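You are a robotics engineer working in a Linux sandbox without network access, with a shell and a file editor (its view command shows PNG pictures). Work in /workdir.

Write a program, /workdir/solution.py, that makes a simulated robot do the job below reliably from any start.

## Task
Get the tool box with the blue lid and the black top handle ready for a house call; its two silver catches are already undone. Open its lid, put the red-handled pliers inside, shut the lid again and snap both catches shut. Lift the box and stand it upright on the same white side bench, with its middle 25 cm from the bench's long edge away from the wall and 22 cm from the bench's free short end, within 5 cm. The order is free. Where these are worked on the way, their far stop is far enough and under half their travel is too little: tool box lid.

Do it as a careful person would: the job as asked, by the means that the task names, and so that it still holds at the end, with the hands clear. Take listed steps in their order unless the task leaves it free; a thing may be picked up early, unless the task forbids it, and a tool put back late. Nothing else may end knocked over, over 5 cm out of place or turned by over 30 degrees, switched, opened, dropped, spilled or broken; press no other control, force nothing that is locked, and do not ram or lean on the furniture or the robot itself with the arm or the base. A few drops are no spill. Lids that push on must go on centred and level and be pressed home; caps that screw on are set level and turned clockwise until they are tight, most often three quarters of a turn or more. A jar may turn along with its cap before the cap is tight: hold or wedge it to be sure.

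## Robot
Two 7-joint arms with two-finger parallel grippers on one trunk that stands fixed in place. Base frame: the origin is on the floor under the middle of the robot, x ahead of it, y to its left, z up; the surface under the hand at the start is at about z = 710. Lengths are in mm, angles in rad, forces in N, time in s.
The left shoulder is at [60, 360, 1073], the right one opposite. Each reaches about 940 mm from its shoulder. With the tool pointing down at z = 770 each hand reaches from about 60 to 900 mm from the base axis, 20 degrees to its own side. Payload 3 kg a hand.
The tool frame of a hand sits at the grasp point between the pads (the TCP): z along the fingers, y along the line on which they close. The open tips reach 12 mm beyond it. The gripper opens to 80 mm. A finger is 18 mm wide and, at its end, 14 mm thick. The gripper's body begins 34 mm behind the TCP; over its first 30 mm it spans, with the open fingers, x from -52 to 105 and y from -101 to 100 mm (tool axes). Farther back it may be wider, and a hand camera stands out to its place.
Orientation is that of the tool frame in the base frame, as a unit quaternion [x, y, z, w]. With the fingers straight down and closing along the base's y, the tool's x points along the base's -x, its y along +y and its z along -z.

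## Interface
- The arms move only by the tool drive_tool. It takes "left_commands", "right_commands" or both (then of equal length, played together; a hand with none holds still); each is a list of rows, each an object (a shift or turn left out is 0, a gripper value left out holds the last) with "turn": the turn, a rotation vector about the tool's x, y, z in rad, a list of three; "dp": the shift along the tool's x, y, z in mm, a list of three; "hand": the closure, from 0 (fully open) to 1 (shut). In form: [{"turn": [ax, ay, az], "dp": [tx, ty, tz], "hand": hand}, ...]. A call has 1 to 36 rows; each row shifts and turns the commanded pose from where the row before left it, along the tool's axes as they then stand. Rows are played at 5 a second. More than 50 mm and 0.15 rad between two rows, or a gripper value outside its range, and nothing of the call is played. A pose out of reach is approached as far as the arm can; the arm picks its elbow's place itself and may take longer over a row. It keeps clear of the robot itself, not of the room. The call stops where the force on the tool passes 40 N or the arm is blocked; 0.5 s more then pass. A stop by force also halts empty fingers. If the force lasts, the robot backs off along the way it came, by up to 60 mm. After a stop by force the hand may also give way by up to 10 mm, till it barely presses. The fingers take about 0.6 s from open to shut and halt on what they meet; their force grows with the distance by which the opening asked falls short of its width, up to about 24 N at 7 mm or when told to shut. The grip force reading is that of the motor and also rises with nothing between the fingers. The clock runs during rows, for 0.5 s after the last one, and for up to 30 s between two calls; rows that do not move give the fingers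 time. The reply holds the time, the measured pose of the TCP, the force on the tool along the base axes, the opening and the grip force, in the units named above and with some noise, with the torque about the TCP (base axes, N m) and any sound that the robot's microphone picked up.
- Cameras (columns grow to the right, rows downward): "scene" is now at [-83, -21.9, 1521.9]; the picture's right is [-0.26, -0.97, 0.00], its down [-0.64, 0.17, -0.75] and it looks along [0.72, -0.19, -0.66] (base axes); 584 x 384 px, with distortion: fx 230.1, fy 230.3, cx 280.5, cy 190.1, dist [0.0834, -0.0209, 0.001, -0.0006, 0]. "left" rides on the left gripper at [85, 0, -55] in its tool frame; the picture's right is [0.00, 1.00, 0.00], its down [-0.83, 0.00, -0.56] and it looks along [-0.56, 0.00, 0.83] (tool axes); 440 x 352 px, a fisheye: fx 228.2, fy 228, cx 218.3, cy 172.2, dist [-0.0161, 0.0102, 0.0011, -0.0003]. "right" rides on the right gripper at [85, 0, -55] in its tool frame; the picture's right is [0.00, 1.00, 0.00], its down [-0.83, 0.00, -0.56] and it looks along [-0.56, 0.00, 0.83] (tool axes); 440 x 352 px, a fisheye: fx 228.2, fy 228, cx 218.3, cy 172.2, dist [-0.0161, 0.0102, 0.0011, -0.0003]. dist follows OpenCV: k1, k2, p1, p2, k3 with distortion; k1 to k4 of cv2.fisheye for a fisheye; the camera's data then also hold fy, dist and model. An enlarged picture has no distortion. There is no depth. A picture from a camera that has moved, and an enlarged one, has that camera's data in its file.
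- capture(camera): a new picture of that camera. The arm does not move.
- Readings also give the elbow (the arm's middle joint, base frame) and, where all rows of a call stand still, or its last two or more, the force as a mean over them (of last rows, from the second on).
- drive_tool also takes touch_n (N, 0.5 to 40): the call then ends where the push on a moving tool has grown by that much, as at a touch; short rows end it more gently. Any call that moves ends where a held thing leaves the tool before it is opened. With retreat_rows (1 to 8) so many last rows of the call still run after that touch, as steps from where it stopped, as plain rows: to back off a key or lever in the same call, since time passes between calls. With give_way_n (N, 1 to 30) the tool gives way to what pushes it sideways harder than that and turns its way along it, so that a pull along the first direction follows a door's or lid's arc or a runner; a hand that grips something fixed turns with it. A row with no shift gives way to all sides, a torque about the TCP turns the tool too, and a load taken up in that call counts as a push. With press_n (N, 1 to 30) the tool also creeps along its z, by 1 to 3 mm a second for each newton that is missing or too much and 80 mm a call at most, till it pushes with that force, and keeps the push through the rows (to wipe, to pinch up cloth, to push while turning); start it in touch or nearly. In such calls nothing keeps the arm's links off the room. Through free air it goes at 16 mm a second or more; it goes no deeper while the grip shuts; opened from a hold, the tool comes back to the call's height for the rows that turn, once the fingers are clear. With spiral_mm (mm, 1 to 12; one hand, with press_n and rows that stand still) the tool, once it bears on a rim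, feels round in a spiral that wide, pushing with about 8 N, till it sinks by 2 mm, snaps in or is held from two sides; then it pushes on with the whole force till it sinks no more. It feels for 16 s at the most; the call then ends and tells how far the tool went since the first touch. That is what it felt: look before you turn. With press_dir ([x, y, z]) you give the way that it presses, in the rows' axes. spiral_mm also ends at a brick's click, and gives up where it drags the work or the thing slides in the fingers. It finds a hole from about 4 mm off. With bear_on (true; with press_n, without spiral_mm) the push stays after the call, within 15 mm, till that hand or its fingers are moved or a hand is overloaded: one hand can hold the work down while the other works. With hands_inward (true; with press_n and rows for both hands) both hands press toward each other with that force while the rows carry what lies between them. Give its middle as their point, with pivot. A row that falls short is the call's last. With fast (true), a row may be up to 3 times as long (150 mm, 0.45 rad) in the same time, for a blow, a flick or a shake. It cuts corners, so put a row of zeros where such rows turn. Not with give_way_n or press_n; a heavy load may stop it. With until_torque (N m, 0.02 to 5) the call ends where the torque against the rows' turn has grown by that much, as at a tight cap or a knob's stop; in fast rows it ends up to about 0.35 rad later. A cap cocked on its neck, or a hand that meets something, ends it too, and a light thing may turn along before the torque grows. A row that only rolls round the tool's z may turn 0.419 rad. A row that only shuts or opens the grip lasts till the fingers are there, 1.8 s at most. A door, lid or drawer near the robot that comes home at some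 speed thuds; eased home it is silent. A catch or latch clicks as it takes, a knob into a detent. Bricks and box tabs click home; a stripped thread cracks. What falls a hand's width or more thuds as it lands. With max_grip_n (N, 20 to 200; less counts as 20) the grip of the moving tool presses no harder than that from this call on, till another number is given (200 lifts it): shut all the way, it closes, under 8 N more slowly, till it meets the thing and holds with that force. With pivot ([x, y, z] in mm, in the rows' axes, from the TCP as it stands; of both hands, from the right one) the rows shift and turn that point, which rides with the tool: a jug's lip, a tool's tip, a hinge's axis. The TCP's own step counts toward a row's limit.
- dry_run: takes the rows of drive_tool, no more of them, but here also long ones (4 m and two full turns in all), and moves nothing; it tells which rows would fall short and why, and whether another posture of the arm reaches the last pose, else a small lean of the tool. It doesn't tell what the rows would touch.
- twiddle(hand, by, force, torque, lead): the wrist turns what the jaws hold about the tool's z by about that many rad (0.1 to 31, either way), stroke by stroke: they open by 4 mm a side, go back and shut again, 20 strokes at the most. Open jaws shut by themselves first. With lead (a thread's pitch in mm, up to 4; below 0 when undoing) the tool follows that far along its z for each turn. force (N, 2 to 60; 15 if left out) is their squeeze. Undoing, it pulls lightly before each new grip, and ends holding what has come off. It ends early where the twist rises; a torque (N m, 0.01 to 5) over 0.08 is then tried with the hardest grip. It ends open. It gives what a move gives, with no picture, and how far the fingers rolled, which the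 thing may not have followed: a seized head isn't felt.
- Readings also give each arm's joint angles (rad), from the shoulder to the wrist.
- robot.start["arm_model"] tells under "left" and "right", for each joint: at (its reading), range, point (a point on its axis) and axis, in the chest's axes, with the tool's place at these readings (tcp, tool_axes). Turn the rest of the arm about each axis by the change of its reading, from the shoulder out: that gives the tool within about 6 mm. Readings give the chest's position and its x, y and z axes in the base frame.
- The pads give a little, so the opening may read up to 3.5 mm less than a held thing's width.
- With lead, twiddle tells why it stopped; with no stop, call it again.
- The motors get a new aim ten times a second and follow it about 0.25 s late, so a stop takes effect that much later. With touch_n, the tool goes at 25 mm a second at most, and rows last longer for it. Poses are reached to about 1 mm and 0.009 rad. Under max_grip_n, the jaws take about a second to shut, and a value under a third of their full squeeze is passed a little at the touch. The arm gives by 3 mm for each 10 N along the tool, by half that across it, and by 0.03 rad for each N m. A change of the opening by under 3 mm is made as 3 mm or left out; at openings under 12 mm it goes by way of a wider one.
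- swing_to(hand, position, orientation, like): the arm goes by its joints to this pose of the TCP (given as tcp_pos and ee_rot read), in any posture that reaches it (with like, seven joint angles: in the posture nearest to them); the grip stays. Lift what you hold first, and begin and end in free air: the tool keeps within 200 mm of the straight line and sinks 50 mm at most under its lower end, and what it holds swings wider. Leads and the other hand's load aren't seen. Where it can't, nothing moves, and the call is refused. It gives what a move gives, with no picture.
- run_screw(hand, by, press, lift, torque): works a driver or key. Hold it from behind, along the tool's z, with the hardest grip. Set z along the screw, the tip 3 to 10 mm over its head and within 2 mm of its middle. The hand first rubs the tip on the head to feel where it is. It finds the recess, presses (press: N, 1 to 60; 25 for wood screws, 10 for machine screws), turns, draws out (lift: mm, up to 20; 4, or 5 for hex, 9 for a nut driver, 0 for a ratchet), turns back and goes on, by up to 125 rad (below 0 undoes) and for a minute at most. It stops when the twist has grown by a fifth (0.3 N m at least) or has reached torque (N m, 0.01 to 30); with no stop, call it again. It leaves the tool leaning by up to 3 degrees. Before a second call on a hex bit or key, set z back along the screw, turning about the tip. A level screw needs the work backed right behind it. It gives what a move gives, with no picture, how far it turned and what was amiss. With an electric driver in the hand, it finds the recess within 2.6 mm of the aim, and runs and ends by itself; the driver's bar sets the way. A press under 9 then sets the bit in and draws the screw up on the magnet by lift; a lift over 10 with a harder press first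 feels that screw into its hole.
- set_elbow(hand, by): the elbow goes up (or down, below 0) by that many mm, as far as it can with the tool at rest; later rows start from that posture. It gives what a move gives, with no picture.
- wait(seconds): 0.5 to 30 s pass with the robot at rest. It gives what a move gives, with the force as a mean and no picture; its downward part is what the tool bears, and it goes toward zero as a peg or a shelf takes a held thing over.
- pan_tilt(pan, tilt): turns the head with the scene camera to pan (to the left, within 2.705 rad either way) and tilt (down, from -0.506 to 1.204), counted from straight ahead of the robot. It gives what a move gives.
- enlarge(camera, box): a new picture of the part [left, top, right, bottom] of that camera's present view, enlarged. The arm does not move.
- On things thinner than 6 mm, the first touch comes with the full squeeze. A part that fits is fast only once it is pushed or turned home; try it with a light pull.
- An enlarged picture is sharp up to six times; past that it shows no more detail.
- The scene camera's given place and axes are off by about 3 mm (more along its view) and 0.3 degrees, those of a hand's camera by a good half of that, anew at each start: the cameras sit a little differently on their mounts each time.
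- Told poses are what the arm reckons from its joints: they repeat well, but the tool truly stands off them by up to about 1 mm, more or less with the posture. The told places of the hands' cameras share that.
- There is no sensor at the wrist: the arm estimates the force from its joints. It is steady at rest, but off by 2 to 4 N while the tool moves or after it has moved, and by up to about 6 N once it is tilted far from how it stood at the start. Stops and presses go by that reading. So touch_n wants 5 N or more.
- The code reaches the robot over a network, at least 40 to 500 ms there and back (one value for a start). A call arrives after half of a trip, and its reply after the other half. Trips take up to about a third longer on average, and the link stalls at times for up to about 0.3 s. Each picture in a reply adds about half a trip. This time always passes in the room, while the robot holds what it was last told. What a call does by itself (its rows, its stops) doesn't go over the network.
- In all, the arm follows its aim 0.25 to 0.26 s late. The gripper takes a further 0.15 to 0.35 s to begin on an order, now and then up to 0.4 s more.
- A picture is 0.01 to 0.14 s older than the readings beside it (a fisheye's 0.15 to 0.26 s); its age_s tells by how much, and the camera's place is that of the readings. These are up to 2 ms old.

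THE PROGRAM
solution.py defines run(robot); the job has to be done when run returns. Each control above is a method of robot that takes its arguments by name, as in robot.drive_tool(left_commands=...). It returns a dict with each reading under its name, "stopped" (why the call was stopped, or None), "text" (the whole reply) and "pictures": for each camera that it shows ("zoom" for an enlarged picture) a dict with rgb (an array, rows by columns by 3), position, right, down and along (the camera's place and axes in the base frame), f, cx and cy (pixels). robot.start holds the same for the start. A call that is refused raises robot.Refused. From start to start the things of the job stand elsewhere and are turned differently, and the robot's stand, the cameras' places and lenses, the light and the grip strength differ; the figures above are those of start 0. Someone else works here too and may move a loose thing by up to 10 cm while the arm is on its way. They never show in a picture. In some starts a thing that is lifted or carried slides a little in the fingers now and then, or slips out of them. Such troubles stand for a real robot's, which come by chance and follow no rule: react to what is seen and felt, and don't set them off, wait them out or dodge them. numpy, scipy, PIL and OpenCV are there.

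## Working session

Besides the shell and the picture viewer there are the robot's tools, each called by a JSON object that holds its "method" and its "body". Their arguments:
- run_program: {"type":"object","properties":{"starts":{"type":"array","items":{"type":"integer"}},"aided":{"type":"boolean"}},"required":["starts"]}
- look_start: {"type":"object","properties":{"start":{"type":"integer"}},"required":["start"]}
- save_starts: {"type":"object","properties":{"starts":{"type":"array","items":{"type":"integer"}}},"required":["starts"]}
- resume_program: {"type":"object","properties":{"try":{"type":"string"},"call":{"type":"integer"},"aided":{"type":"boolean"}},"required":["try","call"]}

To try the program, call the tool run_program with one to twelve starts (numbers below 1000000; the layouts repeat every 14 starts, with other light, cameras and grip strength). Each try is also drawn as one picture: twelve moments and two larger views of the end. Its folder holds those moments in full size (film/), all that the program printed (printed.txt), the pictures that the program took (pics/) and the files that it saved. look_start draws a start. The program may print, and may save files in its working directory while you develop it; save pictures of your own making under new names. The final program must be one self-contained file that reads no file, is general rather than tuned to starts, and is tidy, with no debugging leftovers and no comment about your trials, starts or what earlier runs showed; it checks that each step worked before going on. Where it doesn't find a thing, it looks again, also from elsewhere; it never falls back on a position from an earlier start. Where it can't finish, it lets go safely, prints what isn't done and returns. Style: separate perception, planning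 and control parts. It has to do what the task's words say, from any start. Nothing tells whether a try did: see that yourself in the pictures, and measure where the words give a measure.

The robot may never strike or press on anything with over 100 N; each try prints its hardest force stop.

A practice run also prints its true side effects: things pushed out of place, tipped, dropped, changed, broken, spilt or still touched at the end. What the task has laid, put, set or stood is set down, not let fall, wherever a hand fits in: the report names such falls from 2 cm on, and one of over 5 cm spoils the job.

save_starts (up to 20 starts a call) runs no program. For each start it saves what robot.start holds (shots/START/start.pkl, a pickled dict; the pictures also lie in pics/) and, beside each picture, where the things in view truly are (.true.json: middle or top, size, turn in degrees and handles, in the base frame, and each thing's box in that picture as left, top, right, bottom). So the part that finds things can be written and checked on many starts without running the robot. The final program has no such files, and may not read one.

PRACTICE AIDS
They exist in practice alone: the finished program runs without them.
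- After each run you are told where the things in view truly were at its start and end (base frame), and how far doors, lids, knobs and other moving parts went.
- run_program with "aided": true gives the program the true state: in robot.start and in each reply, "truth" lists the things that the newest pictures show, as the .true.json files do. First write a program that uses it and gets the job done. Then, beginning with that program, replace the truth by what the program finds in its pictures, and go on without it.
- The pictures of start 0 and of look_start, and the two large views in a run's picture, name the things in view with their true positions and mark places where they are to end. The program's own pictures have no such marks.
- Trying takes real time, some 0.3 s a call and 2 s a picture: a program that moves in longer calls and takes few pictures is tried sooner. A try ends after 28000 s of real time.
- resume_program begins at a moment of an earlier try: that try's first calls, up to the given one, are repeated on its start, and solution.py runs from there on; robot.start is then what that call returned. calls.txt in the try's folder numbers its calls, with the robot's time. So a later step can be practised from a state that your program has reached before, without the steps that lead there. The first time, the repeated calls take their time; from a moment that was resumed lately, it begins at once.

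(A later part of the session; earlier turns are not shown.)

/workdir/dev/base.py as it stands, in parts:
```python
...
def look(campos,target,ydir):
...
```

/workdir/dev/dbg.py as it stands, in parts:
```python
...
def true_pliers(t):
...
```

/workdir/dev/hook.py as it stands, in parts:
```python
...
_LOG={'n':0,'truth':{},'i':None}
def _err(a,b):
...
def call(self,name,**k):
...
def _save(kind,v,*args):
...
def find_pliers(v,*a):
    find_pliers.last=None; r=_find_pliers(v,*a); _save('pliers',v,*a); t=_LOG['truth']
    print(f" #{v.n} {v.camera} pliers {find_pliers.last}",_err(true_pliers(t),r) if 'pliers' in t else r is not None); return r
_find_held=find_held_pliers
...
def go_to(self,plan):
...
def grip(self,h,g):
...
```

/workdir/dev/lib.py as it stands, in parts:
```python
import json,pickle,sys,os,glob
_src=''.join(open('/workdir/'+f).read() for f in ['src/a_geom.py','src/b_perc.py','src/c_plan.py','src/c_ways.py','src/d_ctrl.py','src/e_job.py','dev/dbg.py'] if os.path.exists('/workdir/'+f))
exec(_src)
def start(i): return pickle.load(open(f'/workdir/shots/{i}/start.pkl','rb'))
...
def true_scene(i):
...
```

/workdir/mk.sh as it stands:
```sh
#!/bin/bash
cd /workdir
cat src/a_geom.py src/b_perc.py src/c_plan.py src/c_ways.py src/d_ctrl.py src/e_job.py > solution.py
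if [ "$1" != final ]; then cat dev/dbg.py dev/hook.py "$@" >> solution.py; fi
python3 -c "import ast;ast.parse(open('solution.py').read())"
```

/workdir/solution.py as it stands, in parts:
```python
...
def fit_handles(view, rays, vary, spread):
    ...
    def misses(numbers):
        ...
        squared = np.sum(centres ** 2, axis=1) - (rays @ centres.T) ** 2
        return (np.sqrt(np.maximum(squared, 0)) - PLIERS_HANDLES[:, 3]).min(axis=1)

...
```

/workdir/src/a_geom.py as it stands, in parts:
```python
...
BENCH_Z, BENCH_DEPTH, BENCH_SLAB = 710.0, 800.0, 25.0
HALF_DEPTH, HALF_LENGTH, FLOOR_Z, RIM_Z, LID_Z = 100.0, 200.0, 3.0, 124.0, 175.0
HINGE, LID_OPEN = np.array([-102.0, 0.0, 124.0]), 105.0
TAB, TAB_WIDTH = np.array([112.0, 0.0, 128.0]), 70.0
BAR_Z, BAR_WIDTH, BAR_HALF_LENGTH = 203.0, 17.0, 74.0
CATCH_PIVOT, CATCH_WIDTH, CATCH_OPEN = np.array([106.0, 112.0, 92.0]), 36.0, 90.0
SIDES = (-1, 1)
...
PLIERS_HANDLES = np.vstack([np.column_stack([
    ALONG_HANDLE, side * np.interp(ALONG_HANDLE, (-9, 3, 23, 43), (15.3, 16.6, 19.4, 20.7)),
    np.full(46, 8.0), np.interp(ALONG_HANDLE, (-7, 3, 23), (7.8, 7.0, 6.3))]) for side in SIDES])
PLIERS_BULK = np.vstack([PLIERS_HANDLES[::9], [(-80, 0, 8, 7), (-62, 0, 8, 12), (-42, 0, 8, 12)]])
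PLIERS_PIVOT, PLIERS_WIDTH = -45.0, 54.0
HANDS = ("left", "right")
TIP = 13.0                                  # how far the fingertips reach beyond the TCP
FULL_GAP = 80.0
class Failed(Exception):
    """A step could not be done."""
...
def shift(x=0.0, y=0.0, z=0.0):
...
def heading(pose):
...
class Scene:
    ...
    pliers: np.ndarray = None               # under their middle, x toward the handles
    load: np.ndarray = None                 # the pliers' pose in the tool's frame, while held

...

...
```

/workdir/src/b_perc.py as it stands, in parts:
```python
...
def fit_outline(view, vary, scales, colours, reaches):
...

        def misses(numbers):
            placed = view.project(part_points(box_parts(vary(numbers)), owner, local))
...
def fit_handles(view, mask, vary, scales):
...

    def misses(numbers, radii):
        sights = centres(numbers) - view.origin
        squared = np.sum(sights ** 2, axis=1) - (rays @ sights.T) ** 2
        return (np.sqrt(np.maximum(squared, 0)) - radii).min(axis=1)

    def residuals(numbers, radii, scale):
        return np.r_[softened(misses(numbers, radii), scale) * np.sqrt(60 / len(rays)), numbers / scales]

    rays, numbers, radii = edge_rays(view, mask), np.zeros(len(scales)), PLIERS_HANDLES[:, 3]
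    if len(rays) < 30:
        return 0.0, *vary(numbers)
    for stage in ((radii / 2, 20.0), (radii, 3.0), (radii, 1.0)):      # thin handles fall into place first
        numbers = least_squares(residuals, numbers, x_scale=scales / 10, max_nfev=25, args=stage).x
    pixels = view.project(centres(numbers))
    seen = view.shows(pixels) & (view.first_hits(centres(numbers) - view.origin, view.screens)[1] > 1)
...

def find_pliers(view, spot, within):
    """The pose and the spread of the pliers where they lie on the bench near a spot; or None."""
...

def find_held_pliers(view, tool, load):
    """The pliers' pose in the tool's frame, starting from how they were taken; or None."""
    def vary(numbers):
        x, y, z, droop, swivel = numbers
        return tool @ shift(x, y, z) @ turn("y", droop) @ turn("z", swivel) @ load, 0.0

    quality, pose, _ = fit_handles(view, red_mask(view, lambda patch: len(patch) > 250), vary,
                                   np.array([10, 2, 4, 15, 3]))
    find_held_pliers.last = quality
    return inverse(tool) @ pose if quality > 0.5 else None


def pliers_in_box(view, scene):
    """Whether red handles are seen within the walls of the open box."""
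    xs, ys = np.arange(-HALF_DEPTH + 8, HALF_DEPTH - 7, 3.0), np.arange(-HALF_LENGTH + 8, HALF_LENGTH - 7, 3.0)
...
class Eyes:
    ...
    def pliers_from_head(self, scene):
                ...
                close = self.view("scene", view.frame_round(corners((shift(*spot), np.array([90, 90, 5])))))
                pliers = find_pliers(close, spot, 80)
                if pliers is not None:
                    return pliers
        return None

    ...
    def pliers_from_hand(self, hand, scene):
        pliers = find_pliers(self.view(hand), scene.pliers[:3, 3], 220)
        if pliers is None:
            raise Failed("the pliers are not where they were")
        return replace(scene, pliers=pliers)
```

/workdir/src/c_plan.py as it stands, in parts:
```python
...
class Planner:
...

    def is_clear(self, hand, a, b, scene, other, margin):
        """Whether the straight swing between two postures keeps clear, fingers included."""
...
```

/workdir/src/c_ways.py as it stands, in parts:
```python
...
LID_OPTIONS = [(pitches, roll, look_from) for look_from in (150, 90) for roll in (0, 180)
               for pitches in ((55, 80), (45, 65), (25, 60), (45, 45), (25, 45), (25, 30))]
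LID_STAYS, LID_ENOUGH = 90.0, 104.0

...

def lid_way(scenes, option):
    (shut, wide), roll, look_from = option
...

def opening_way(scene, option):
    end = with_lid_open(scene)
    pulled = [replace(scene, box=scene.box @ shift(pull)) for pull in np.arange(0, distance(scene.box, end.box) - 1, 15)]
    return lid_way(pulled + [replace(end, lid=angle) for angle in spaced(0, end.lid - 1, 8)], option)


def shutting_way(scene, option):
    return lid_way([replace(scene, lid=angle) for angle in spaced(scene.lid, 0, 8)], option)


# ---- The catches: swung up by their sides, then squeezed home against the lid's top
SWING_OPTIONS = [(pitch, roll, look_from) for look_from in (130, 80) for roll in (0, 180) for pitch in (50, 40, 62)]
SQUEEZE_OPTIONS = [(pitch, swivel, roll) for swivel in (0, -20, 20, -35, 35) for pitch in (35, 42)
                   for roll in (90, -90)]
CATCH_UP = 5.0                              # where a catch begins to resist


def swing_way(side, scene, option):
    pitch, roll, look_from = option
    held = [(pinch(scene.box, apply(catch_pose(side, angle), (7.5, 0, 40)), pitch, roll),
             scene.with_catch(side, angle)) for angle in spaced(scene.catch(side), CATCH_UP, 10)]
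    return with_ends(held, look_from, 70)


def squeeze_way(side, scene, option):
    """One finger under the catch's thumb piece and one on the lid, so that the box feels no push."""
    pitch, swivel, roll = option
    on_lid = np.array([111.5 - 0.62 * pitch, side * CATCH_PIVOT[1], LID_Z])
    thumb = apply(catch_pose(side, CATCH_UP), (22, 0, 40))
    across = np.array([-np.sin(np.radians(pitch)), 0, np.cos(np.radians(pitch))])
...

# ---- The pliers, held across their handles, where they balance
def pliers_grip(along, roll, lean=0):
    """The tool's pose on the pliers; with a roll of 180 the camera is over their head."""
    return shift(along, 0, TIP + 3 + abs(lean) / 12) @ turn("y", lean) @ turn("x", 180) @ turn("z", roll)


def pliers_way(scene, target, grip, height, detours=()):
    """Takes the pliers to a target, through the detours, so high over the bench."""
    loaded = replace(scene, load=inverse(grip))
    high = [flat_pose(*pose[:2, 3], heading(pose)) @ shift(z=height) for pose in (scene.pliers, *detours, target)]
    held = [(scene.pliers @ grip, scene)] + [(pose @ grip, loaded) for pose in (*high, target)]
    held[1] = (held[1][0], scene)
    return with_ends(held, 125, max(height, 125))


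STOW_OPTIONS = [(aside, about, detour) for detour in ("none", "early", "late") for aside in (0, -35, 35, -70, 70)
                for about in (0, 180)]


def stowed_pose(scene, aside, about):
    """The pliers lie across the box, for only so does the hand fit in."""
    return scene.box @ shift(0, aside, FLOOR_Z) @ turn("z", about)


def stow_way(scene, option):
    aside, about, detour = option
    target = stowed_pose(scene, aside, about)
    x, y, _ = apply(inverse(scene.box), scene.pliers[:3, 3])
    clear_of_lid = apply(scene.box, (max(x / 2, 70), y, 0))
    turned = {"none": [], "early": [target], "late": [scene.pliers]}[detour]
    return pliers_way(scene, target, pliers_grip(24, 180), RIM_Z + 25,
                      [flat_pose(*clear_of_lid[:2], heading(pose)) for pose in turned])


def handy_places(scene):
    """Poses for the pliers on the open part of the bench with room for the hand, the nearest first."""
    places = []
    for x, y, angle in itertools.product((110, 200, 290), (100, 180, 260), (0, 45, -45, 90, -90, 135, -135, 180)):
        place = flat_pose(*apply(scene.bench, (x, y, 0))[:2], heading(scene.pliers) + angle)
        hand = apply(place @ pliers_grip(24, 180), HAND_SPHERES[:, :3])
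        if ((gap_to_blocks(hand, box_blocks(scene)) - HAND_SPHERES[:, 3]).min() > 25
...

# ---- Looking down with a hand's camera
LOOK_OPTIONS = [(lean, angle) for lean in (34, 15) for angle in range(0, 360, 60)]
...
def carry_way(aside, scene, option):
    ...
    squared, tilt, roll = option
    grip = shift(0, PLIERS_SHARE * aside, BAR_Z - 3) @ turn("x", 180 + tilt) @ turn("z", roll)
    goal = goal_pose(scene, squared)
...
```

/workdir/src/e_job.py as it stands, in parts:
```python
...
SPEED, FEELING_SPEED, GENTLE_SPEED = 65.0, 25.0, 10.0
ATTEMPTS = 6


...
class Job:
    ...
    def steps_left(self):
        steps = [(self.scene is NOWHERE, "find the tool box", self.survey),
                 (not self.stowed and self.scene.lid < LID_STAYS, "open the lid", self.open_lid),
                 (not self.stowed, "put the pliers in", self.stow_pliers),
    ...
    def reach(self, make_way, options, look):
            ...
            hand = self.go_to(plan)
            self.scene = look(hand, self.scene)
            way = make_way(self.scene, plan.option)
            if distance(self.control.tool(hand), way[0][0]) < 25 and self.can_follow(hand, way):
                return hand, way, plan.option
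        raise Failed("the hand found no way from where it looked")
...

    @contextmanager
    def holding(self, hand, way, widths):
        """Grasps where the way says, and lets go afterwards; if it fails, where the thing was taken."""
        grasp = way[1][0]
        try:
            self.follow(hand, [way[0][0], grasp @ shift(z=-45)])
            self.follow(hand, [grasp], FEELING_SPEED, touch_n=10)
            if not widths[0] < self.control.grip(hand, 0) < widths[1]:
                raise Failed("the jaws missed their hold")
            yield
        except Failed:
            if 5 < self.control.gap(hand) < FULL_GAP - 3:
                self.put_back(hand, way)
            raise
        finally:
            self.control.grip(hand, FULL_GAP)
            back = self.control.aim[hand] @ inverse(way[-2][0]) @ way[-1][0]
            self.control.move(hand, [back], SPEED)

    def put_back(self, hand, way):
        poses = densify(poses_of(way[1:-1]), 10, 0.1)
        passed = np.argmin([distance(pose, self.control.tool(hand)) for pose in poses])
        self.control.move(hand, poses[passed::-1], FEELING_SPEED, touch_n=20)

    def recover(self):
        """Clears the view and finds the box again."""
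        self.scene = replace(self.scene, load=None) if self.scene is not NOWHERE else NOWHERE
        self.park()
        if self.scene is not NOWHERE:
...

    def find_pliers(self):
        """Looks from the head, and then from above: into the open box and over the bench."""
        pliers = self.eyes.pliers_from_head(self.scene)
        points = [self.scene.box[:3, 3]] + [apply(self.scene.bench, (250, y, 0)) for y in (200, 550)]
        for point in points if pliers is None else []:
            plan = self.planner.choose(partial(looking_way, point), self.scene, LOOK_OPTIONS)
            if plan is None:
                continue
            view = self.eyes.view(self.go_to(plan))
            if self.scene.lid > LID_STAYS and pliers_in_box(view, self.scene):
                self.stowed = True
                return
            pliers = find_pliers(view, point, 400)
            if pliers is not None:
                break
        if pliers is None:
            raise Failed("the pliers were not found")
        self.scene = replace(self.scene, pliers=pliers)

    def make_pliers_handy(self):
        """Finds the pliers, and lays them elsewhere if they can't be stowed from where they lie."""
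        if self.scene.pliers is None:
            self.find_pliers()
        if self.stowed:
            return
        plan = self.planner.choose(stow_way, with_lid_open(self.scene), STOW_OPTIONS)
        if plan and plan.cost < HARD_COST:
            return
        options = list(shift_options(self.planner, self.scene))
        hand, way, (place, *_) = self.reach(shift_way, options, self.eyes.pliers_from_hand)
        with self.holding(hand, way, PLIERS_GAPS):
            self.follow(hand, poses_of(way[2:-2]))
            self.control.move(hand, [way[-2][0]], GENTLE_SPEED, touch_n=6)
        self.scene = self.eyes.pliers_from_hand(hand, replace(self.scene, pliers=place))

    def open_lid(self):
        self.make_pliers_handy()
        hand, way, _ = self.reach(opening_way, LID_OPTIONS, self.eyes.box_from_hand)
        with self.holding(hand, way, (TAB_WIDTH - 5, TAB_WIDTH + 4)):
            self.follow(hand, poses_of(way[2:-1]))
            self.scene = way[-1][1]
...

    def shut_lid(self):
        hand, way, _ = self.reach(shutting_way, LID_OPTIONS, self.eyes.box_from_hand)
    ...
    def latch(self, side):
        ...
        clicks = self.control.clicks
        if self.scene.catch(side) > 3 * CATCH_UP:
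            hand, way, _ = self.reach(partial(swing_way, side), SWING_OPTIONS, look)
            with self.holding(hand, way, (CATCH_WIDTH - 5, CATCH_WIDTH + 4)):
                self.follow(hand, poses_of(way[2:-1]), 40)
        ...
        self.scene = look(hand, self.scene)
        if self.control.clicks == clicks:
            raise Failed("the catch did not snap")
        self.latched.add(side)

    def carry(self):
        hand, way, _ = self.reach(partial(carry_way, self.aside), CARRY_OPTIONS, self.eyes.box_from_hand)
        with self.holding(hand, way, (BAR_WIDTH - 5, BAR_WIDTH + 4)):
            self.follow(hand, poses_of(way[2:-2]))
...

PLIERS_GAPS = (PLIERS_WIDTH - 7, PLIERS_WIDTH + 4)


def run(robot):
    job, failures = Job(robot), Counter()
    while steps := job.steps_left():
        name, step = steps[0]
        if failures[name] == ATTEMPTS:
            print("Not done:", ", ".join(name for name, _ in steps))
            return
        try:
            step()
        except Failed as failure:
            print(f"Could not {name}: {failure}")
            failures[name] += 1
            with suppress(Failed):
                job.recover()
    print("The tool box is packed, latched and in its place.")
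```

```bash
cd /workdir; python3 - <<'E'
p='src/b_perc.py'; s=open(p).read()
s=s.replace('''    for stage in ((radii / 2, 20.0), (radii, 3.0), (radii, 1.0)):      # thin handles fall into place first
        numbers = least_squares(residuals, numbers, x_scale=scales / 10, max_nfev=25, args=stage).x
''','''    for scale in (3.0, 1.0):
        numbers = least_squares(residuals, numbers, x_scale=scales / 10, max_nfev=25, args=(scale,)).x
''')
s=s.replace("def misses(numbers, radii):","def misses(numbers):").replace("np.maximum(squared, 0)) - radii)","np.maximum(squared, 0)) - PLIERS_HANDLES[:, 3])")
s=s.replace("def residuals(numbers, radii, scale):","def residuals(numbers, scale):").replace("misses(numbers, radii)","misses(numbers)")
s=s.replace("rays, numbers, radii = edge_rays(view, mask), np.zeros(len(scales)), PLIERS_HANDLES[:, 3]","rays, numbers = edge_rays(view, mask), np.zeros(len(scales))")
old=s[s.index("def find_pliers("):s.index("def find_held_pliers")]
new='''def guess_pliers(view, mask):
    """For each of many headings, how well handles can cover the mask, with their pose and spread."""
    middle = view.on_level(np.argwhere(mask)[::5, ::-1].astype(float), 8).mean(axis=0)
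    nudges = np.array(list(itertools.product(range(-24, 25, 3), range(-24, 25, 3), [0])))
    depth = np.sqrt(cv2.distanceTransform(mask, cv2.DIST_L2, 3))
    for angle, spread in itertools.product(range(0, 360, 6), (0, 8, 16, 24)):
        pose = flat_pose(*middle[:2], angle) @ shift(-36)
        pixels = view.project(apply(pose, handle_centres(spread)[::7]) + nudges[:, None])
        cover = map_coordinates(depth, [pixels[..., 1], pixels[..., 0]], order=0).mean(axis=1)
        yield cover.max(), shift(*nudges[cover.argmax()]) @ pose, spread


def find_pliers(view, spot, within):
    """The pose and the spread of the pliers where they lie on the bench near a spot; or None."""
    def lies_near(patch):
        places = view.on_level(patch.astype(float), 8)
        extent = np.ptp(places, axis=0).max()
        return np.linalg.norm(places.mean(axis=0)[:2] - spot[:2]) < within and 15 < extent < 150

    def vary(pose, spread, numbers):
        return pose @ shift(*numbers[:3]) @ turn("z", numbers[3]), spread + numbers[4]

    mask = red_mask(view, lies_near)
    if mask.sum() < 60:
        return None
    guesses = sorted(guess_pliers(view, mask), key=lambda guess: -guess[0])
    reversed_guess = next(guess for guess in guesses if guess[1][:3, 0] @ guesses[0][1][:3, 0] < 0)
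    fits = [fit_handles(view, mask, partial(vary, pose, spread), np.array([30, 30, 1, 20, 10]))
            for _, pose, spread in (guesses[0], reversed_guess)]
    quality, pose, spread = max(fits, key=lambda fit: fit[0])
    find_pliers.last = [round(float(fit[0]), 2) for fit in fits]
    return (flat_pose(*pose[:2, 3], heading(pose)), spread) if quality > 0.65 else None


'''
s=s.replace(old,new)
open(p,'w').write(s)
E
python3 tmp/p1.py
```

```text
runs/022_start1/04_pliers.pkl scene [0.97, 0.51]   -1.7   2.5   -0.7 spread 0.1 1 0.23
runs/022_start1/09_pliers.pkl scene [0.97, 0.51]   -1.8   2.5   -0.6 spread 0.2 1 0.24
runs/022_start1/14_pliers.pkl scene [0.97, 0.51]   -1.8   2.5   -0.6 spread 0.2 1 0.23
runs/022_start1/19_pliers.pkl scene [0.97, 0.51]   -1.8   2.5   -0.6 spread 0.1 1 0.22
runs/022_start1/24_pliers.pkl scene [0.97, 0.51]   -1.8   2.5   -0.7 spread 0.1 1 0.20
runs/022_start1/29_pliers.pkl scene [0.97, 0.52]   -1.8   2.5   -0.7 spread 0.1 1 0.21
runs/023_start2/06_pliers.pkl scene [0.93, 0.54]    0.3   4.1   -0.1 spread 0.3 1 0.19
runs/023_start2/11_pliers.pkl scene [0.92, 0.54]    0.0   4.0   -0.1 spread 0.3 1 0.19
runs/023_start2/14_pliers.pkl left [0.85, 0.48]    4.3  -0.6    1.4 spread 0.2 1 0.20
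runs/023_start2/19_pliers.pkl scene [0.92, 0.41]    4.0  23.1    2.2 spread 6.1 179 0.20
runs/023_start2/20_pliers.pkl right [0.91, 0.72]    4.2  17.3    1.7 spread 5.7 179 0.18
runs/023_start2/24_pliers.pkl scene [0.92, 0.42]    3.7  23.1    2.1 spread 6.1 179 0.20
runs/023_start2/26_pliers.pkl scene [0.91, 0.41]    2.8  23.8    2.1 spread 6.1 179 0.19
runs/023_start2/27_pliers.pkl left [0.91, 0.47]    4.0  17.1    2.4 spread 5.7 179 0.19
runs/023_start2/31_pliers.pkl scene [0.92, 0.4]    3.8  23.0    2.2 spread 6.0 179 0.22
runs/023_start2/33_pliers.pkl scene [0.91, 0.41]    2.7  23.7    2.2 spread 6.0 179 0.24
runs/023_start2/34_pliers.pkl left [0.91, 0.47]    4.1  16.9    2.4 spread 5.8 179 0.18
runs/023_start2/38_pliers.pkl scene [0.92, 0.43]    3.8  23.2    2.0 spread 6.0 179 0.20
runs/023_start2/40_pliers.pkl scene [0.92, 0.41]    3.1  23.8    2.1 spread 6.1 179 0.19
runs/023_start2/41_pliers.pkl left [0.91, 0.45]    3.7  16.8    1.9 spread 5.5 179 0.18
runs/023_start2/45_pliers.pkl scene [0.92, 0.43]    3.4  23.0    2.2 spread 6.0 179 0.19
runs/023_start2/47_pliers.pkl scene [0.91, 0.39]    2.8  23.8    2.2 spread 6.1 179 0.21
runs/023_start2/48_pliers.pkl left [0.9, 0.46]    4.1  17.1    2.4 spread 5.8 179 0.17
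runs/023_start2/15_held.pkl 0.5321150588816955 (array([ 0.8, -1.1, -0.3]), array([-0. ,  2.8, -1.4])) 1
```

```bash
cd /workdir; python3 - <<'E'
p='src/a_geom.py'; s=open(p).read()
s=s.replace('''    load: np.ndarray = None ''','''    spread: float = 0.0                     # how far the pliers stand open, in degrees
    load: np.ndarray = None ''')
open(p,'w').write(s)

p='src/b_perc.py'; s=open(p).read()
s=s.replace('''def find_pliers(view, spot, within):
    """The pose and the spread of the pliers where they lie on the bench near a spot; or None."""''','''def find_pliers(view, scene, spot, within):
    """The scene with the pliers as they are seen to lie on the bench near a spot; or None."""''')
s=s.replace('''    return (flat_pose(*pose[:2, 3], heading(pose)), spread) if quality > 0.65 else None''','''    return replace(scene, pliers=flat_pose(*pose[:2, 3], heading(pose)), spread=spread) if quality > 0.65 else None''')
old=s[s.index("def find_held_pliers"):s.index("def pliers_in_box")]
new='''def find_held_pliers(view, tool, load):
    """The pliers' pose in the tool's frame, starting from how they were taken; or None."""
    def vary(sag, numbers):
        x, y, z, droop, swivel = numbers
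        return tool @ shift(x, y, z + 8) @ turn("y", droop + sag) @ turn("z", swivel) @ shift(z=-8) @ load, 0.0

    mask = red_mask(view, lambda patch: len(patch) > 250)
    fits = [fit_handles(view, mask, partial(vary, sag), np.array([10, 2, 4, 15, 3])) for sag in (0, -15, -30, 15)]
    quality, pose, _ = max(fits, key=lambda fit: fit[0])
    find_held_pliers.last = [round(float(fit[0]), 2) for fit in fits]
    return inverse(tool) @ pose if quality > 0.4 else None


'''
s=s.replace(old,new)
s=s.replace('''                pliers = find_pliers(close, spot, 80)
                if pliers is not None:
                    return pliers
''','''                found = find_pliers(close, scene, spot, 80)
                if found:
                    return found
''')
s=s.replace('''        pliers = find_pliers(self.view(hand), scene.pliers[:3, 3], 220)
        if pliers is None:
            raise Failed("the pliers are not where they were")
        return replace(scene, pliers=pliers)''','''        found = find_pliers(self.view(hand), scene, scene.pliers[:3, 3], 220)
        if not found:
            raise Failed("the pliers are not where they were")
        return found''')
open(p,'w').write(s)

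p='src/c_ways.py'; s=open(p).read()
old=s[s.index("LID_STAYS, LID_ENOUGH"):s.index("def lid_way")]
new='''LID_STAYS = 90.0                            # from here on the lid stays open by itself
WALL_MARGIN = 10.0


'''
s=s.replace(old,new)
old=s[s.index("def opening_way"):s.index("# ---- The catches")]
new='''def opening_way(scene, option):
    return lid_way([replace(scene, lid=angle) for angle in spaced(scene.lid, LID_OPEN - 1, 8)], option)


def shutting_way(scene, option):
    return lid_way([replace(scene, lid=angle) for angle in spaced(scene.lid, 0, 8)], option)


def pulling_way(length, scene, option):
    """Draws the box forward by its tab. The lid is just lifted, so that the tab is not borne down."""
    pulled = [replace(scene, box=scene.box @ shift(pull), lid=1.0) for pull in spaced(0, length, 20)]
    return lid_way([scene, *pulled, replace(pulled[-1], lid=0.0)], option)


def with_lid_open(planner, scene):
    """The scene with the lid open, the box being drawn forward as far as lid and hand need for it."""
    for pull in range(0, 160, 10):
        opened = replace(scene, box=scene.box @ shift(pull), lid=LID_OPEN)
        points = np.vstack([corners(part) for _, part in box_parts(opened)])
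        room = (scene.free_length, BENCH_DEPTH) - apply(inverse(scene.bench), points)[:, :2].max(axis=0)
        if room.min() > WALL_MARGIN and planner.is_easy(shutting_way, opened, LID_OPTIONS):
            return opened
    raise Failed("there is no room for the lid to open")


'''
s=s.replace(old,new)
s=s.replace("CATCH_UP = 5.0 ","CATCH_UP = 7.0 ")
s=s.replace("(7.5, 0, 40)), pitch, roll)","(6, 0, 40)), pitch, roll)")
s=s.replace("thumb = apply(catch_pose(side, CATCH_UP), (22, 0, 40))","thumb = apply(catch_pose(side, CATCH_UP), (18.5, 0, 41))")
s=s.replace("BAR_Z - 3) @ turn","BAR_Z - 2) @ turn")
old=s[s.index("# ---- The pliers, held"):s.index("# ---- Looking down")]
new='''# ---- The pliers, held across their handles
HOLD = 24.0                                 # so far behind their middle, the hand fits into the box with them
LOW, HIGH = 20.0, RIM_Z + 60                # they are carried low, and over the rim with room to sag
STOW_OPTIONS = [(aside, about, detour) for detour in ("none", "early", "late") for aside in (0, -35, 35, -70, 70)
                for about in (0, 180)]


def pliers_grip(along=HOLD, roll=180, lean=0):
    """The tool's pose on the pliers; with a roll of 180 the camera is over their head."""
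    return shift(along, 0, TIP + 3 + abs(lean) / 12) @ turn("y", lean) @ turn("x", 180) @ turn("z", roll)


def jaws_span(scene, along):
    """Whether the open jaws go over both handles at that place."""
    return PLIERS_WIDTH + (along - PLIERS_PIVOT) * np.radians(scene.spread) < FULL_GAP - 7


def room_for_hand(scene, place):
    """The gap between the box and a hand that holds the pliers at a place on the bench."""
    centres = np.vstack([apply(place @ pliers_grip(), HAND_SPHERES[:, :3]), apply(place, PLIERS_BULK[:, :3])])
    return (gap_to_blocks(centres, box_blocks(scene)) - np.r_[HAND_SPHERES[:, 3], PLIERS_BULK[:, 3]]).min()


def pliers_way(scene, places, grip, draw_back):
    """Lifts the pliers and takes them through places, the last of which is where they are laid."""
    loaded = replace(scene, load=inverse(grip))
    held = [(scene.pliers @ grip, scene), (raised(scene.pliers, LOW) @ grip, scene)]
    return with_ends(held + [(place @ grip, loaded) for place in places], 125, draw_back)


def stowed_pose(scene, aside, about):
    """The pliers lie across the box, for only so does the hand fit in."""
    return scene.box @ shift(0, aside, FLOOR_Z) @ turn("z", about)


def stow_way(scene, option):
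    aside, about, detour = option
    target = stowed_pose(scene, aside, about)
    x, y, _ = apply(inverse(scene.box), scene.pliers[:3, 3])
    clear_of_lid = apply(scene.box, (max(x / 2, 70), y, 0))
    turned = {"none": [], "early": [target], "late": [scene.pliers]}[detour]
    track = densify([scene.pliers, *(flat_pose(*clear_of_lid[:2], heading(pose)) for pose in turned),
                     raised(target, -FLOOR_Z)], 35, 0.3)
    rise = next(i for i, place in enumerate(track[1:]) if room_for_hand(scene, place) < 50)
    places = [raised(place, LOW) for place in track[1:rise + 1]] + [raised(place, HIGH) for place in track[rise:]]
    return pliers_way(scene, places + [target], pliers_grip(), HIGH)


def handy_places(scene):
    """Poses for the pliers on the open part of the bench with room for the hand, the nearest first."""
    places = []
    for x, y, angle in itertools.product((110, 200, 290), (100, 180, 260), (0, 45, -45, 90, -90, 135, -135, 180)):
        place = flat_pose(*apply(scene.bench, (x, y, 0))[:2], heading(scene.pliers) + angle)
        if (room_for_hand(scene, place) > 25
                and apply(inverse(scene.bench), apply(place, PLIERS_BULK[:, :3]))[:, :2].min() > 30):
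            places.append((distance(place, scene.pliers) + 2 * abs(angle), len(places), place))
    return [place for *_, place in sorted(places)]


def shift_way(scene, option):
    target, lean, along, roll = option
    return pliers_way(scene, [raised(target, LOW), target], pliers_grip(along, roll, lean), 125)


def shift_options(planner, opened):
    """Options for shift_way that leave the pliers where they can be stowed in the opened box."""
    places = (place for place in handy_places(opened)
              if planner.is_easy(stow_way, replace(opened, pliers=place), STOW_OPTIONS[:10]))
    holds = [along for along in (HOLD, 38, 0) if jaws_span(opened, along)]
    return list(itertools.product(itertools.islice(places, 6), (0, -25, 25), holds, (180, 0)))


'''
s=s.replace(old,new)
open(p,'w').write(s)

p='src/c_plan.py'; s=open(p).read()
s=s.replace('''    def is_clear(self, hand''','''    def is_easy(self, make_way, scene, options):
        """Whether some option can be followed with margins to spare."""
        plans = (self.follow(hand, make_way(scene, option), self.parked[other_hand(hand)])
                 for option in options for hand in HANDS)
        return any(plan and plan.cost < HARD_COST for plan in plans)

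    def is_clear(self, hand''')
open(p,'w').write(s)

p='src/e_job.py'; s=open(p).read()
old=s[s.index("    @contextmanager"):s.index("    def recover")]
new='''    @contextmanager
    def holding(self, hand, way, widths):
        """Grasps where the way says, and lets go afterwards; if it fails, where the thing was taken."""
        grasp = way[1][0]
        try:
            self.follow(hand, [way[0][0], grasp @ shift(z=-45)])
            self.control.move(hand, [grasp], FEELING_SPEED, touch_n=10)
            if distance(self.control.tool(hand), grasp) > 5:
                raise Failed("the fingers met something on the way to their hold")
            if not widths[0] < self.control.grip(hand, 0) < widths[1]:
                raise Failed("the jaws missed their hold")
            yield
        except Failed:
            self.control.call("wait", seconds=1)
            if 5 < self.control.gap(hand) < FULL_GAP - 3:
                self.put_back(hand, way)
            raise
        finally:
            self.control.grip(hand, FULL_GAP)
            back = self.control.aim[hand] @ inverse(way[-2][0]) @ way[-1][0]
            self.control.move(hand, [back], SPEED)

    def put_back(self, hand, way):
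        poses = densify(poses_of(way[1:-1]), 10, 0.1)
        passed = np.argmin([distance(pose, self.control.tool(hand)) for pose in poses])
        self.control.move(hand, poses[passed::-1], FEELING_SPEED, touch_n=20)

'''
s=s.replace(old,new)
old=s[s.index("    def find_pliers(self)"):s.index("    def shut_lid")]
new='''    def find_pliers(self):
        """Looks from the head, and then from above: into the open box and over the bench."""
        found = self.eyes.pliers_from_head(self.scene)
        points = [self.scene.box[:3, 3]] + [apply(self.scene.bench, (250, y, 0)) for y in (200, 550)]
        while points and not found:
            point = points.pop(0)
            plan = self.planner.choose(partial(looking_way, point), self.scene, LOOK_OPTIONS)
            if plan:
                view = self.eyes.view(self.go_to(plan))
                self.stowed = self.scene.lid > LID_STAYS and pliers_in_box(view, self.scene)
                found = self.scene if self.stowed else find_pliers(view, self.scene, point, 400)
        if not found:
            raise Failed("the pliers were not found")
        self.scene = found

    def make_pliers_handy(self, opened):
        """Lays the pliers elsewhere, unless they can be stowed in the opened box from where they lie."""
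        if jaws_span(opened, HOLD) and self.planner.is_easy(stow_way, opened, STOW_OPTIONS):
            return
        options = shift_options(self.planner, opened)
        hand, way, (place, *_) = self.reach(shift_way, options, self.eyes.pliers_from_hand)
        with self.holding(hand, way, PLIERS_GAPS):
            self.follow(hand, poses_of(way[2:-2]))
            self.control.move(hand, [way[-2][0]], GENTLE_SPEED, touch_n=6)
        self.scene = self.eyes.pliers_from_hand(hand, replace(self.scene, pliers=place))

    def open_lid(self):
        opened = with_lid_open(self.planner, self.scene)
        self.make_pliers_handy(opened)
        if distance(opened.box, self.scene.box) > 1:
            self.pull_box(distance(opened.box, self.scene.box) + 8)
            return
        hand, way, _ = self.reach(opening_way, LID_OPTIONS, self.eyes.box_from_hand)
        with self.holding(hand, way, TAB_GAPS):
            self.follow(hand, poses_of(way[2:-2]))
            self.control.move(hand, [way[-2][0]], FEELING_SPEED, touch_n=10)
            self.scene = way[-1][1]
        self.scene = self.eyes.box_from_hand(hand, self.scene)

    def pull_box(self, length):
        hand, way, _ = self.reach(partial(pulling_way, length), LID_OPTIONS, self.eyes.box_from_hand)
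        with self.holding(hand, way, TAB_GAPS):
            self.follow(hand, poses_of(way[2:-1]), FEELING_SPEED)
            self.scene = way[-1][1]
        self.scene = self.eyes.box_from_hand(hand, self.scene)

    def stow_pliers(self):
        self.make_pliers_handy(self.scene)
        hand, way, (self.aside, about, _) = self.reach(stow_way, STOW_OPTIONS, self.eyes.pliers_from_hand)
        with self.holding(hand, way, PLIERS_GAPS):
            self.follow(hand, poses_of(way[2:-2]))
            view = self.eyes.view(hand)
            self.scene = fit_box(view, self.scene) or self.scene
            load = find_held_pliers(view, self.control.tool(hand), inverse(pliers_grip()))
            along = HOLD if load is None else np.clip(apply(inverse(load), (0, 0, 8))[0], HOLD - 10, HOLD + 14)
            down = stowed_pose(self.scene, self.aside, about) @ pliers_grip(along)
            self.follow(hand, [raised(down, HIGH - FLOOR_Z)])
            self.follow(hand, [raised(down, 20)], FEELING_SPEED, touch_n=10)
            self.control.move(hand, [raised(down, -2)], GENTLE_SPEED, touch_n=6)
        self.stowed = pliers_in_box(self.eyes.view(hand), self.scene)
        if not self.stowed:
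            raise Failed("the pliers are not seen in the box")

'''
s=s.replace(old,new)
s=s.replace("(TAB_WIDTH - 5, TAB_WIDTH + 4)","TAB_GAPS").replace("(CATCH_WIDTH - 5, CATCH_WIDTH + 4)","CATCH_GAPS").replace("(BAR_WIDTH - 5, BAR_WIDTH + 4)","BAR_GAPS").replace("(45, 65)","SQUEEZE_GAPS")
s=s.replace('''PLIERS_GAPS = (PLIERS_WIDTH - 7, PLIERS_WIDTH + 4)


''','')
s=s.replace('''ATTEMPTS = 6
''','''ATTEMPTS = 8

# The openings that tell that the jaws hold the right thing.
TAB_GAPS, CATCH_GAPS, BAR_GAPS = ((width - 5, width + 4) for width in (TAB_WIDTH, CATCH_WIDTH, BAR_WIDTH))
PLIERS_GAPS, SQUEEZE_GAPS = (PLIERS_WIDTH - 12, PLIERS_WIDTH + 4), (45, 65)
''')
s=s.replace('''                 (not self.stowed and self.scene.lid <''','''                 (not self.stowed and self.scene.pliers is None, "find the pliers", self.find_pliers),
                 (not self.stowed and self.scene.lid <''')
s=s.replace('''        self.scene = look(hand, self.scene)
        if self.control.clicks == clicks:
            raise Failed("the catch did not snap")
        self.latched.add(side)''','''        if self.control.clicks == clicks:
            self.scene = look(hand, self.scene)
            if self.scene.catch(side) > CATCH_UP / 2:
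                raise Failed("the catch did not snap")
        self.scene = self.scene.with_catch(side, 0.0)
        self.latched.add(side)''')
s=s.replace("if self.scene.catch(side) > 3 * CATCH_UP:","if self.scene.catch(side) > 2 * CATCH_UP:")
old=s[s.index("def run(robot)"):]
new='''def run(robot):
    job, attempts = Job(robot), Counter()
    while steps := job.steps_left():
        name, step = steps[0]
        attempts[name] += 1
        if attempts[name] > ATTEMPTS:
            print("Not done:", ", ".join(name for name, _ in steps))
            return
        try:
            step()
        except Failed as failure:
            print(f"Could not {name}: {failure}")
            with suppress(Failed):
                job.recover()
    print("The tool box is packed, latched and in its place.")
'''
s=s.replace(old,new)
open(p,'w').write(s)

p='dev/hook.py'; s=open(p).read()
s=s.replace('''    print(f" #{v.n} {v.camera} pliers {find_pliers.last}",_err(true_pliers(t),r) if 'pliers' in t else r is not None); return r''','''    print(f" #{v.n} {v.camera} pliers {find_pliers.last}",_err(true_pliers(t),r.pliers if r else None) if 'pliers' in t else '', r and f"at {apply(inverse(r.box),r.pliers[:3,3])[:2]} {heading(inverse(r.box)@r.pliers):.0f} spread {r.spread:.0f}"); return r''')
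s+='''
_pib=pliers_in_box
def pliers_in_box(v,sc):
    r=_pib(v,sc); _save('inbox',v,sc); print(f" #{v.n} in box {r}",_LOG['truth'].get('pliers')); return r
'''
open(p,'w').write(s)
E
cat tmp/t7.py
```

```text
exec(open('/workdir/dev/lib.py').read())
from functools import partial
P=Planner(start(0))
def f(p): return 'NONE' if p is None else f"{p.hand[0]}{p.cost:.1f}{str(p.option).replace(' ','')}"
for i in (0,7,8,11):
    t0=time.time(); s=true_scene(i); o=with_lid_open(s); c=replace(o,lid=0); up=replace(c,catches=(5,5))
    st=P.choose(stow_way,o,STOW_OPTIONS); x=''
    if st is None or st.cost>4:
        p=P.choose(shift_way,s,shift_options(P,s))
        x='shift NONE' if p is None else f'shift {p.hand[0]}{p.cost:.1f} {apply(inverse(s.bench),p.option[0][:3,3])[:2]} {heading(inverse(s.pliers)@p.option[0]):.0f} {p.option[1:]} -> '+f(P.choose(stow_way,replace(o,pliers=p.option[0]),STOW_OPTIONS))
    print(i,f'room {lid_room(s)} pull {distance(s.box,o.box):.0f}',f(P.choose(opening_way,s,LID_OPTIONS)),f(P.choose(shutting_way,o,LID_OPTIONS)),'| stow',f(st),x,f'{time.time()-t0:.0f}s')
```

```bash
cd /workdir; cat > tmp/t7.py <<'E'
exec(open('/workdir/dev/lib.py').read())
P=Planner(start(0))
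def f(p): return 'NONE' if p is None else f"{p.hand[0]}{p.cost:.1f}{str(p.option).replace(' ','')}"
for i in [int(a) for a in sys.argv[1:]] or range(14):
    t0=time.time(); s=true_scene(i); o=with_lid_open(P,s); c=replace(o,lid=0); up=replace(c,catches=(7,7)); pull=distance(s.box,o.box)
    st=P.choose(stow_way,o,STOW_OPTIONS); x=''
    if st is None or st.cost>4:
        p=P.choose(shift_way,s,shift_options(P,o))
        x='shift NONE' if p is None else f'shift {p.hand[0]}{p.cost:.1f} {apply(inverse(s.bench),p.option[0][:3,3])[:2]} {heading(inverse(s.pliers)@p.option[0]):.0f} {p.option[1:]} -> '+f(P.choose(stow_way,replace(o,pliers=p.option[0]),STOW_OPTIONS))
    print(i,f'pull {pull:.0f}',f(P.choose(partial(pulling_way,pull+8),s,LID_OPTIONS)) if pull else '','open',f(P.choose(opening_way,c,LID_OPTIONS)),f(P.choose(shutting_way,o,LID_OPTIONS)),'| stow',f(st),x,'pl',apply(inverse(s.bench),s.pliers[:3,3])[:2],f'{time.time()-t0:.0f}s')
    print('     ',[f(P.choose(partial(swing_way,d),c,SWING_OPTIONS)) for d in SIDES],[f(P.choose(partial(squeeze_way,d),up,SQUEEZE_OPTIONS)) for d in SIDES],f(P.choose(partial(carry_way,0),up,CARRY_OPTIONS)),flush=True)
E
(python3 tmp/t7.py 0 1 2 3 4 5 6 > tmp/a.txt 2>&1 &  python3 tmp/t7.py 7 8 9 10 11 12 13 > tmp/b.txt 2>&1; wait); cat tmp/a.txt tmp/b.txt
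```

```text
0 pull 0  open l0.9((45,65),0,150) l0.2((45,65),0,150) | stow NONE shift r0.3 [290. 100.] -0 (0, 24.0, 180) -> r2.4(0,180,'early') pl [329.3 149.9] 13s
      ['l0.5(50,0,130)', 'r0.7(40,180,80)'] ['l0.4(35,0,-90)', 'r0.5(35,0,-90)'] l0.2(True,0,90)
1 pull 110 r0.2((55,80),0,150) open l1.0((25,30),180,150) l0.8((25,30),180,150) | stow l1.6(-35,180,'none')  pl [ 77.1 322.2] 8s
      ['r0.4(62,0,130)', 'r0.4(50,0,130)'] ['l0.4(35,0,90)', 'r0.3(35,0,90)'] l0.3(True,12,90)
2 pull 0  open l0.7((55,80),180,150) l0.5((45,65),180,150) | stow l1.5(0,180,'none')  pl [174.9  67.7] 7s
      ['r0.3(62,0,130)', 'r0.5(50,0,130)'] ['l0.4(35,0,90)', 'r0.4(35,0,90)'] l0.1(True,0,90)
3 pull 70 l0.3((55,80),0,150) open r0.9((45,45),180,150) r0.7((25,30),180,150) | stow l1.7(0,0,'none')  pl [ 72.3 109.1] 8s
      ['l0.4(50,0,130)', 'l0.5(62,0,130)'] ['l0.4(35,0,-90)', 'r0.4(35,0,90)'] r0.2(True,0,-90)
4 pull 0  open l0.5((45,45),180,150) l0.6((45,45),180,150) | stow l1.7(0,0,'none')  pl [149.4 284.2] 8s
      ['r0.4(62,0,130)', 'r0.3(62,0,130)'] ['l0.4(35,0,90)', 'l0.4(35,0,90)'] l0.2(True,0,90)
5 pull 0  open l0.9((55,80),0,90) l0.1((45,65),0,150) | stow r3.2(70,0,'early')  pl [363.2 197.5] 6s
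      ['l0.5(50,0,130)', 'l1.1(62,0,80)'] ['l0.4(35,0,-90)', 'r0.7(42,0,-90)'] l0.2(True,0,90)
6 pull 20 l0.4((55,80),0,150) open r0.8((45,45),180,150) r0.7((25,30),180,150) | stow l1.9(0,0,'none')  pl [161.2  68.2] 9s
      ['l0.4(50,0,130)', 'l0.5(62,0,130)'] ['l0.4(35,0,-90)', 'r0.4(35,0,90)'] r0.4(True,0,-90)
7 pull 0  open l0.7((45,45),0,150) l0.5((45,45),0,150) | stow NONE shift r0.4 [110. 100.] -45 (0, 0, 180) -> r1.8(35,0,'none') pl [ 63.8 170.1] 9s
      ['l0.5(50,0,130)', 'l0.5(62,0,130)'] ['l0.4(35,0,-90)', 'r0.5(35,0,90)'] l0.3(True,0,90)
8 pull 40 r0.2((55,80),0,150) open l0.9((25,30),180,150) l1.0((25,30),180,150) | stow NONE shift l0.3 [110. 260.] 0 (0, 38, 180) -> l1.6(-35,180,'none') pl [ 77.2 396.9] 10s
      ['r0.5(50,0,130)', 'r0.3(50,0,130)'] ['l0.3(35,0,90)', 'r0.4(35,0,90)'] l0.3(True,12,90)
9 pull 0  open l0.5((45,45),0,150) l0.3((45,45),0,150) | stow r1.8(70,0,'none')  pl [228.   99.9] 7s
      ['l0.5(50,0,130)', 'l0.5(62,0,130)'] ['l0.3(35,0,-90)', 'l0.4(35,0,-90)'] l0.3(True,0,90)
10 pull 10 r0.2((55,80),0,150) open l1.1((25,30),180,150) l1.2((25,30),180,150) | stow l1.7(-35,0,'none')  pl [ 66.1 148.9] 9s
      ['r0.5(50,0,130)', 'r0.3(50,0,130)'] ['l0.3(35,0,90)', 'r0.4(35,0,90)'] l0.3(True,12,90)
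11 pull 90 r0.3((55,80),0,150) open l1.1((25,30),180,150) l1.2((25,30),180,150) | stow NONE shift l0.2 [200. 260.] -0 (0, 24.0, 180) -> l1.7(-35,0,'none') pl [198.6 415.5] 11s
      ['r0.5(50,0,130)', 'r0.3(50,0,130)'] ['l0.3(35,0,90)', 'r0.4(35,0,90)'] l0.3(True,12,90)
12 pull 70 l0.4((55,80),0,150) open l1.6((45,45),0,150) l1.5((45,45),0,150) | stow l1.7(0,0,'none')  pl [ 75.5 111.1] 9s
      ['l0.5(50,0,130)', 'l0.5(62,0,130)'] ['l0.4(35,0,-90)', 'r0.4(35,0,90)'] l0.4(True,0,90)
13 pull 0  open l0.7((45,45),180,150) l0.7((45,45),180,150) | stow l1.7(0,180,'none')  pl [227.4 119.4] 8s
      ['r0.5(50,0,130)', 'r0.4(50,0,130)'] ['l0.4(35,0,90)', 'r0.3(35,0,90)'] l0.2(True,0,90)
```

```bash
cd /workdir; ./mk.sh
```

```text
(no output)
```

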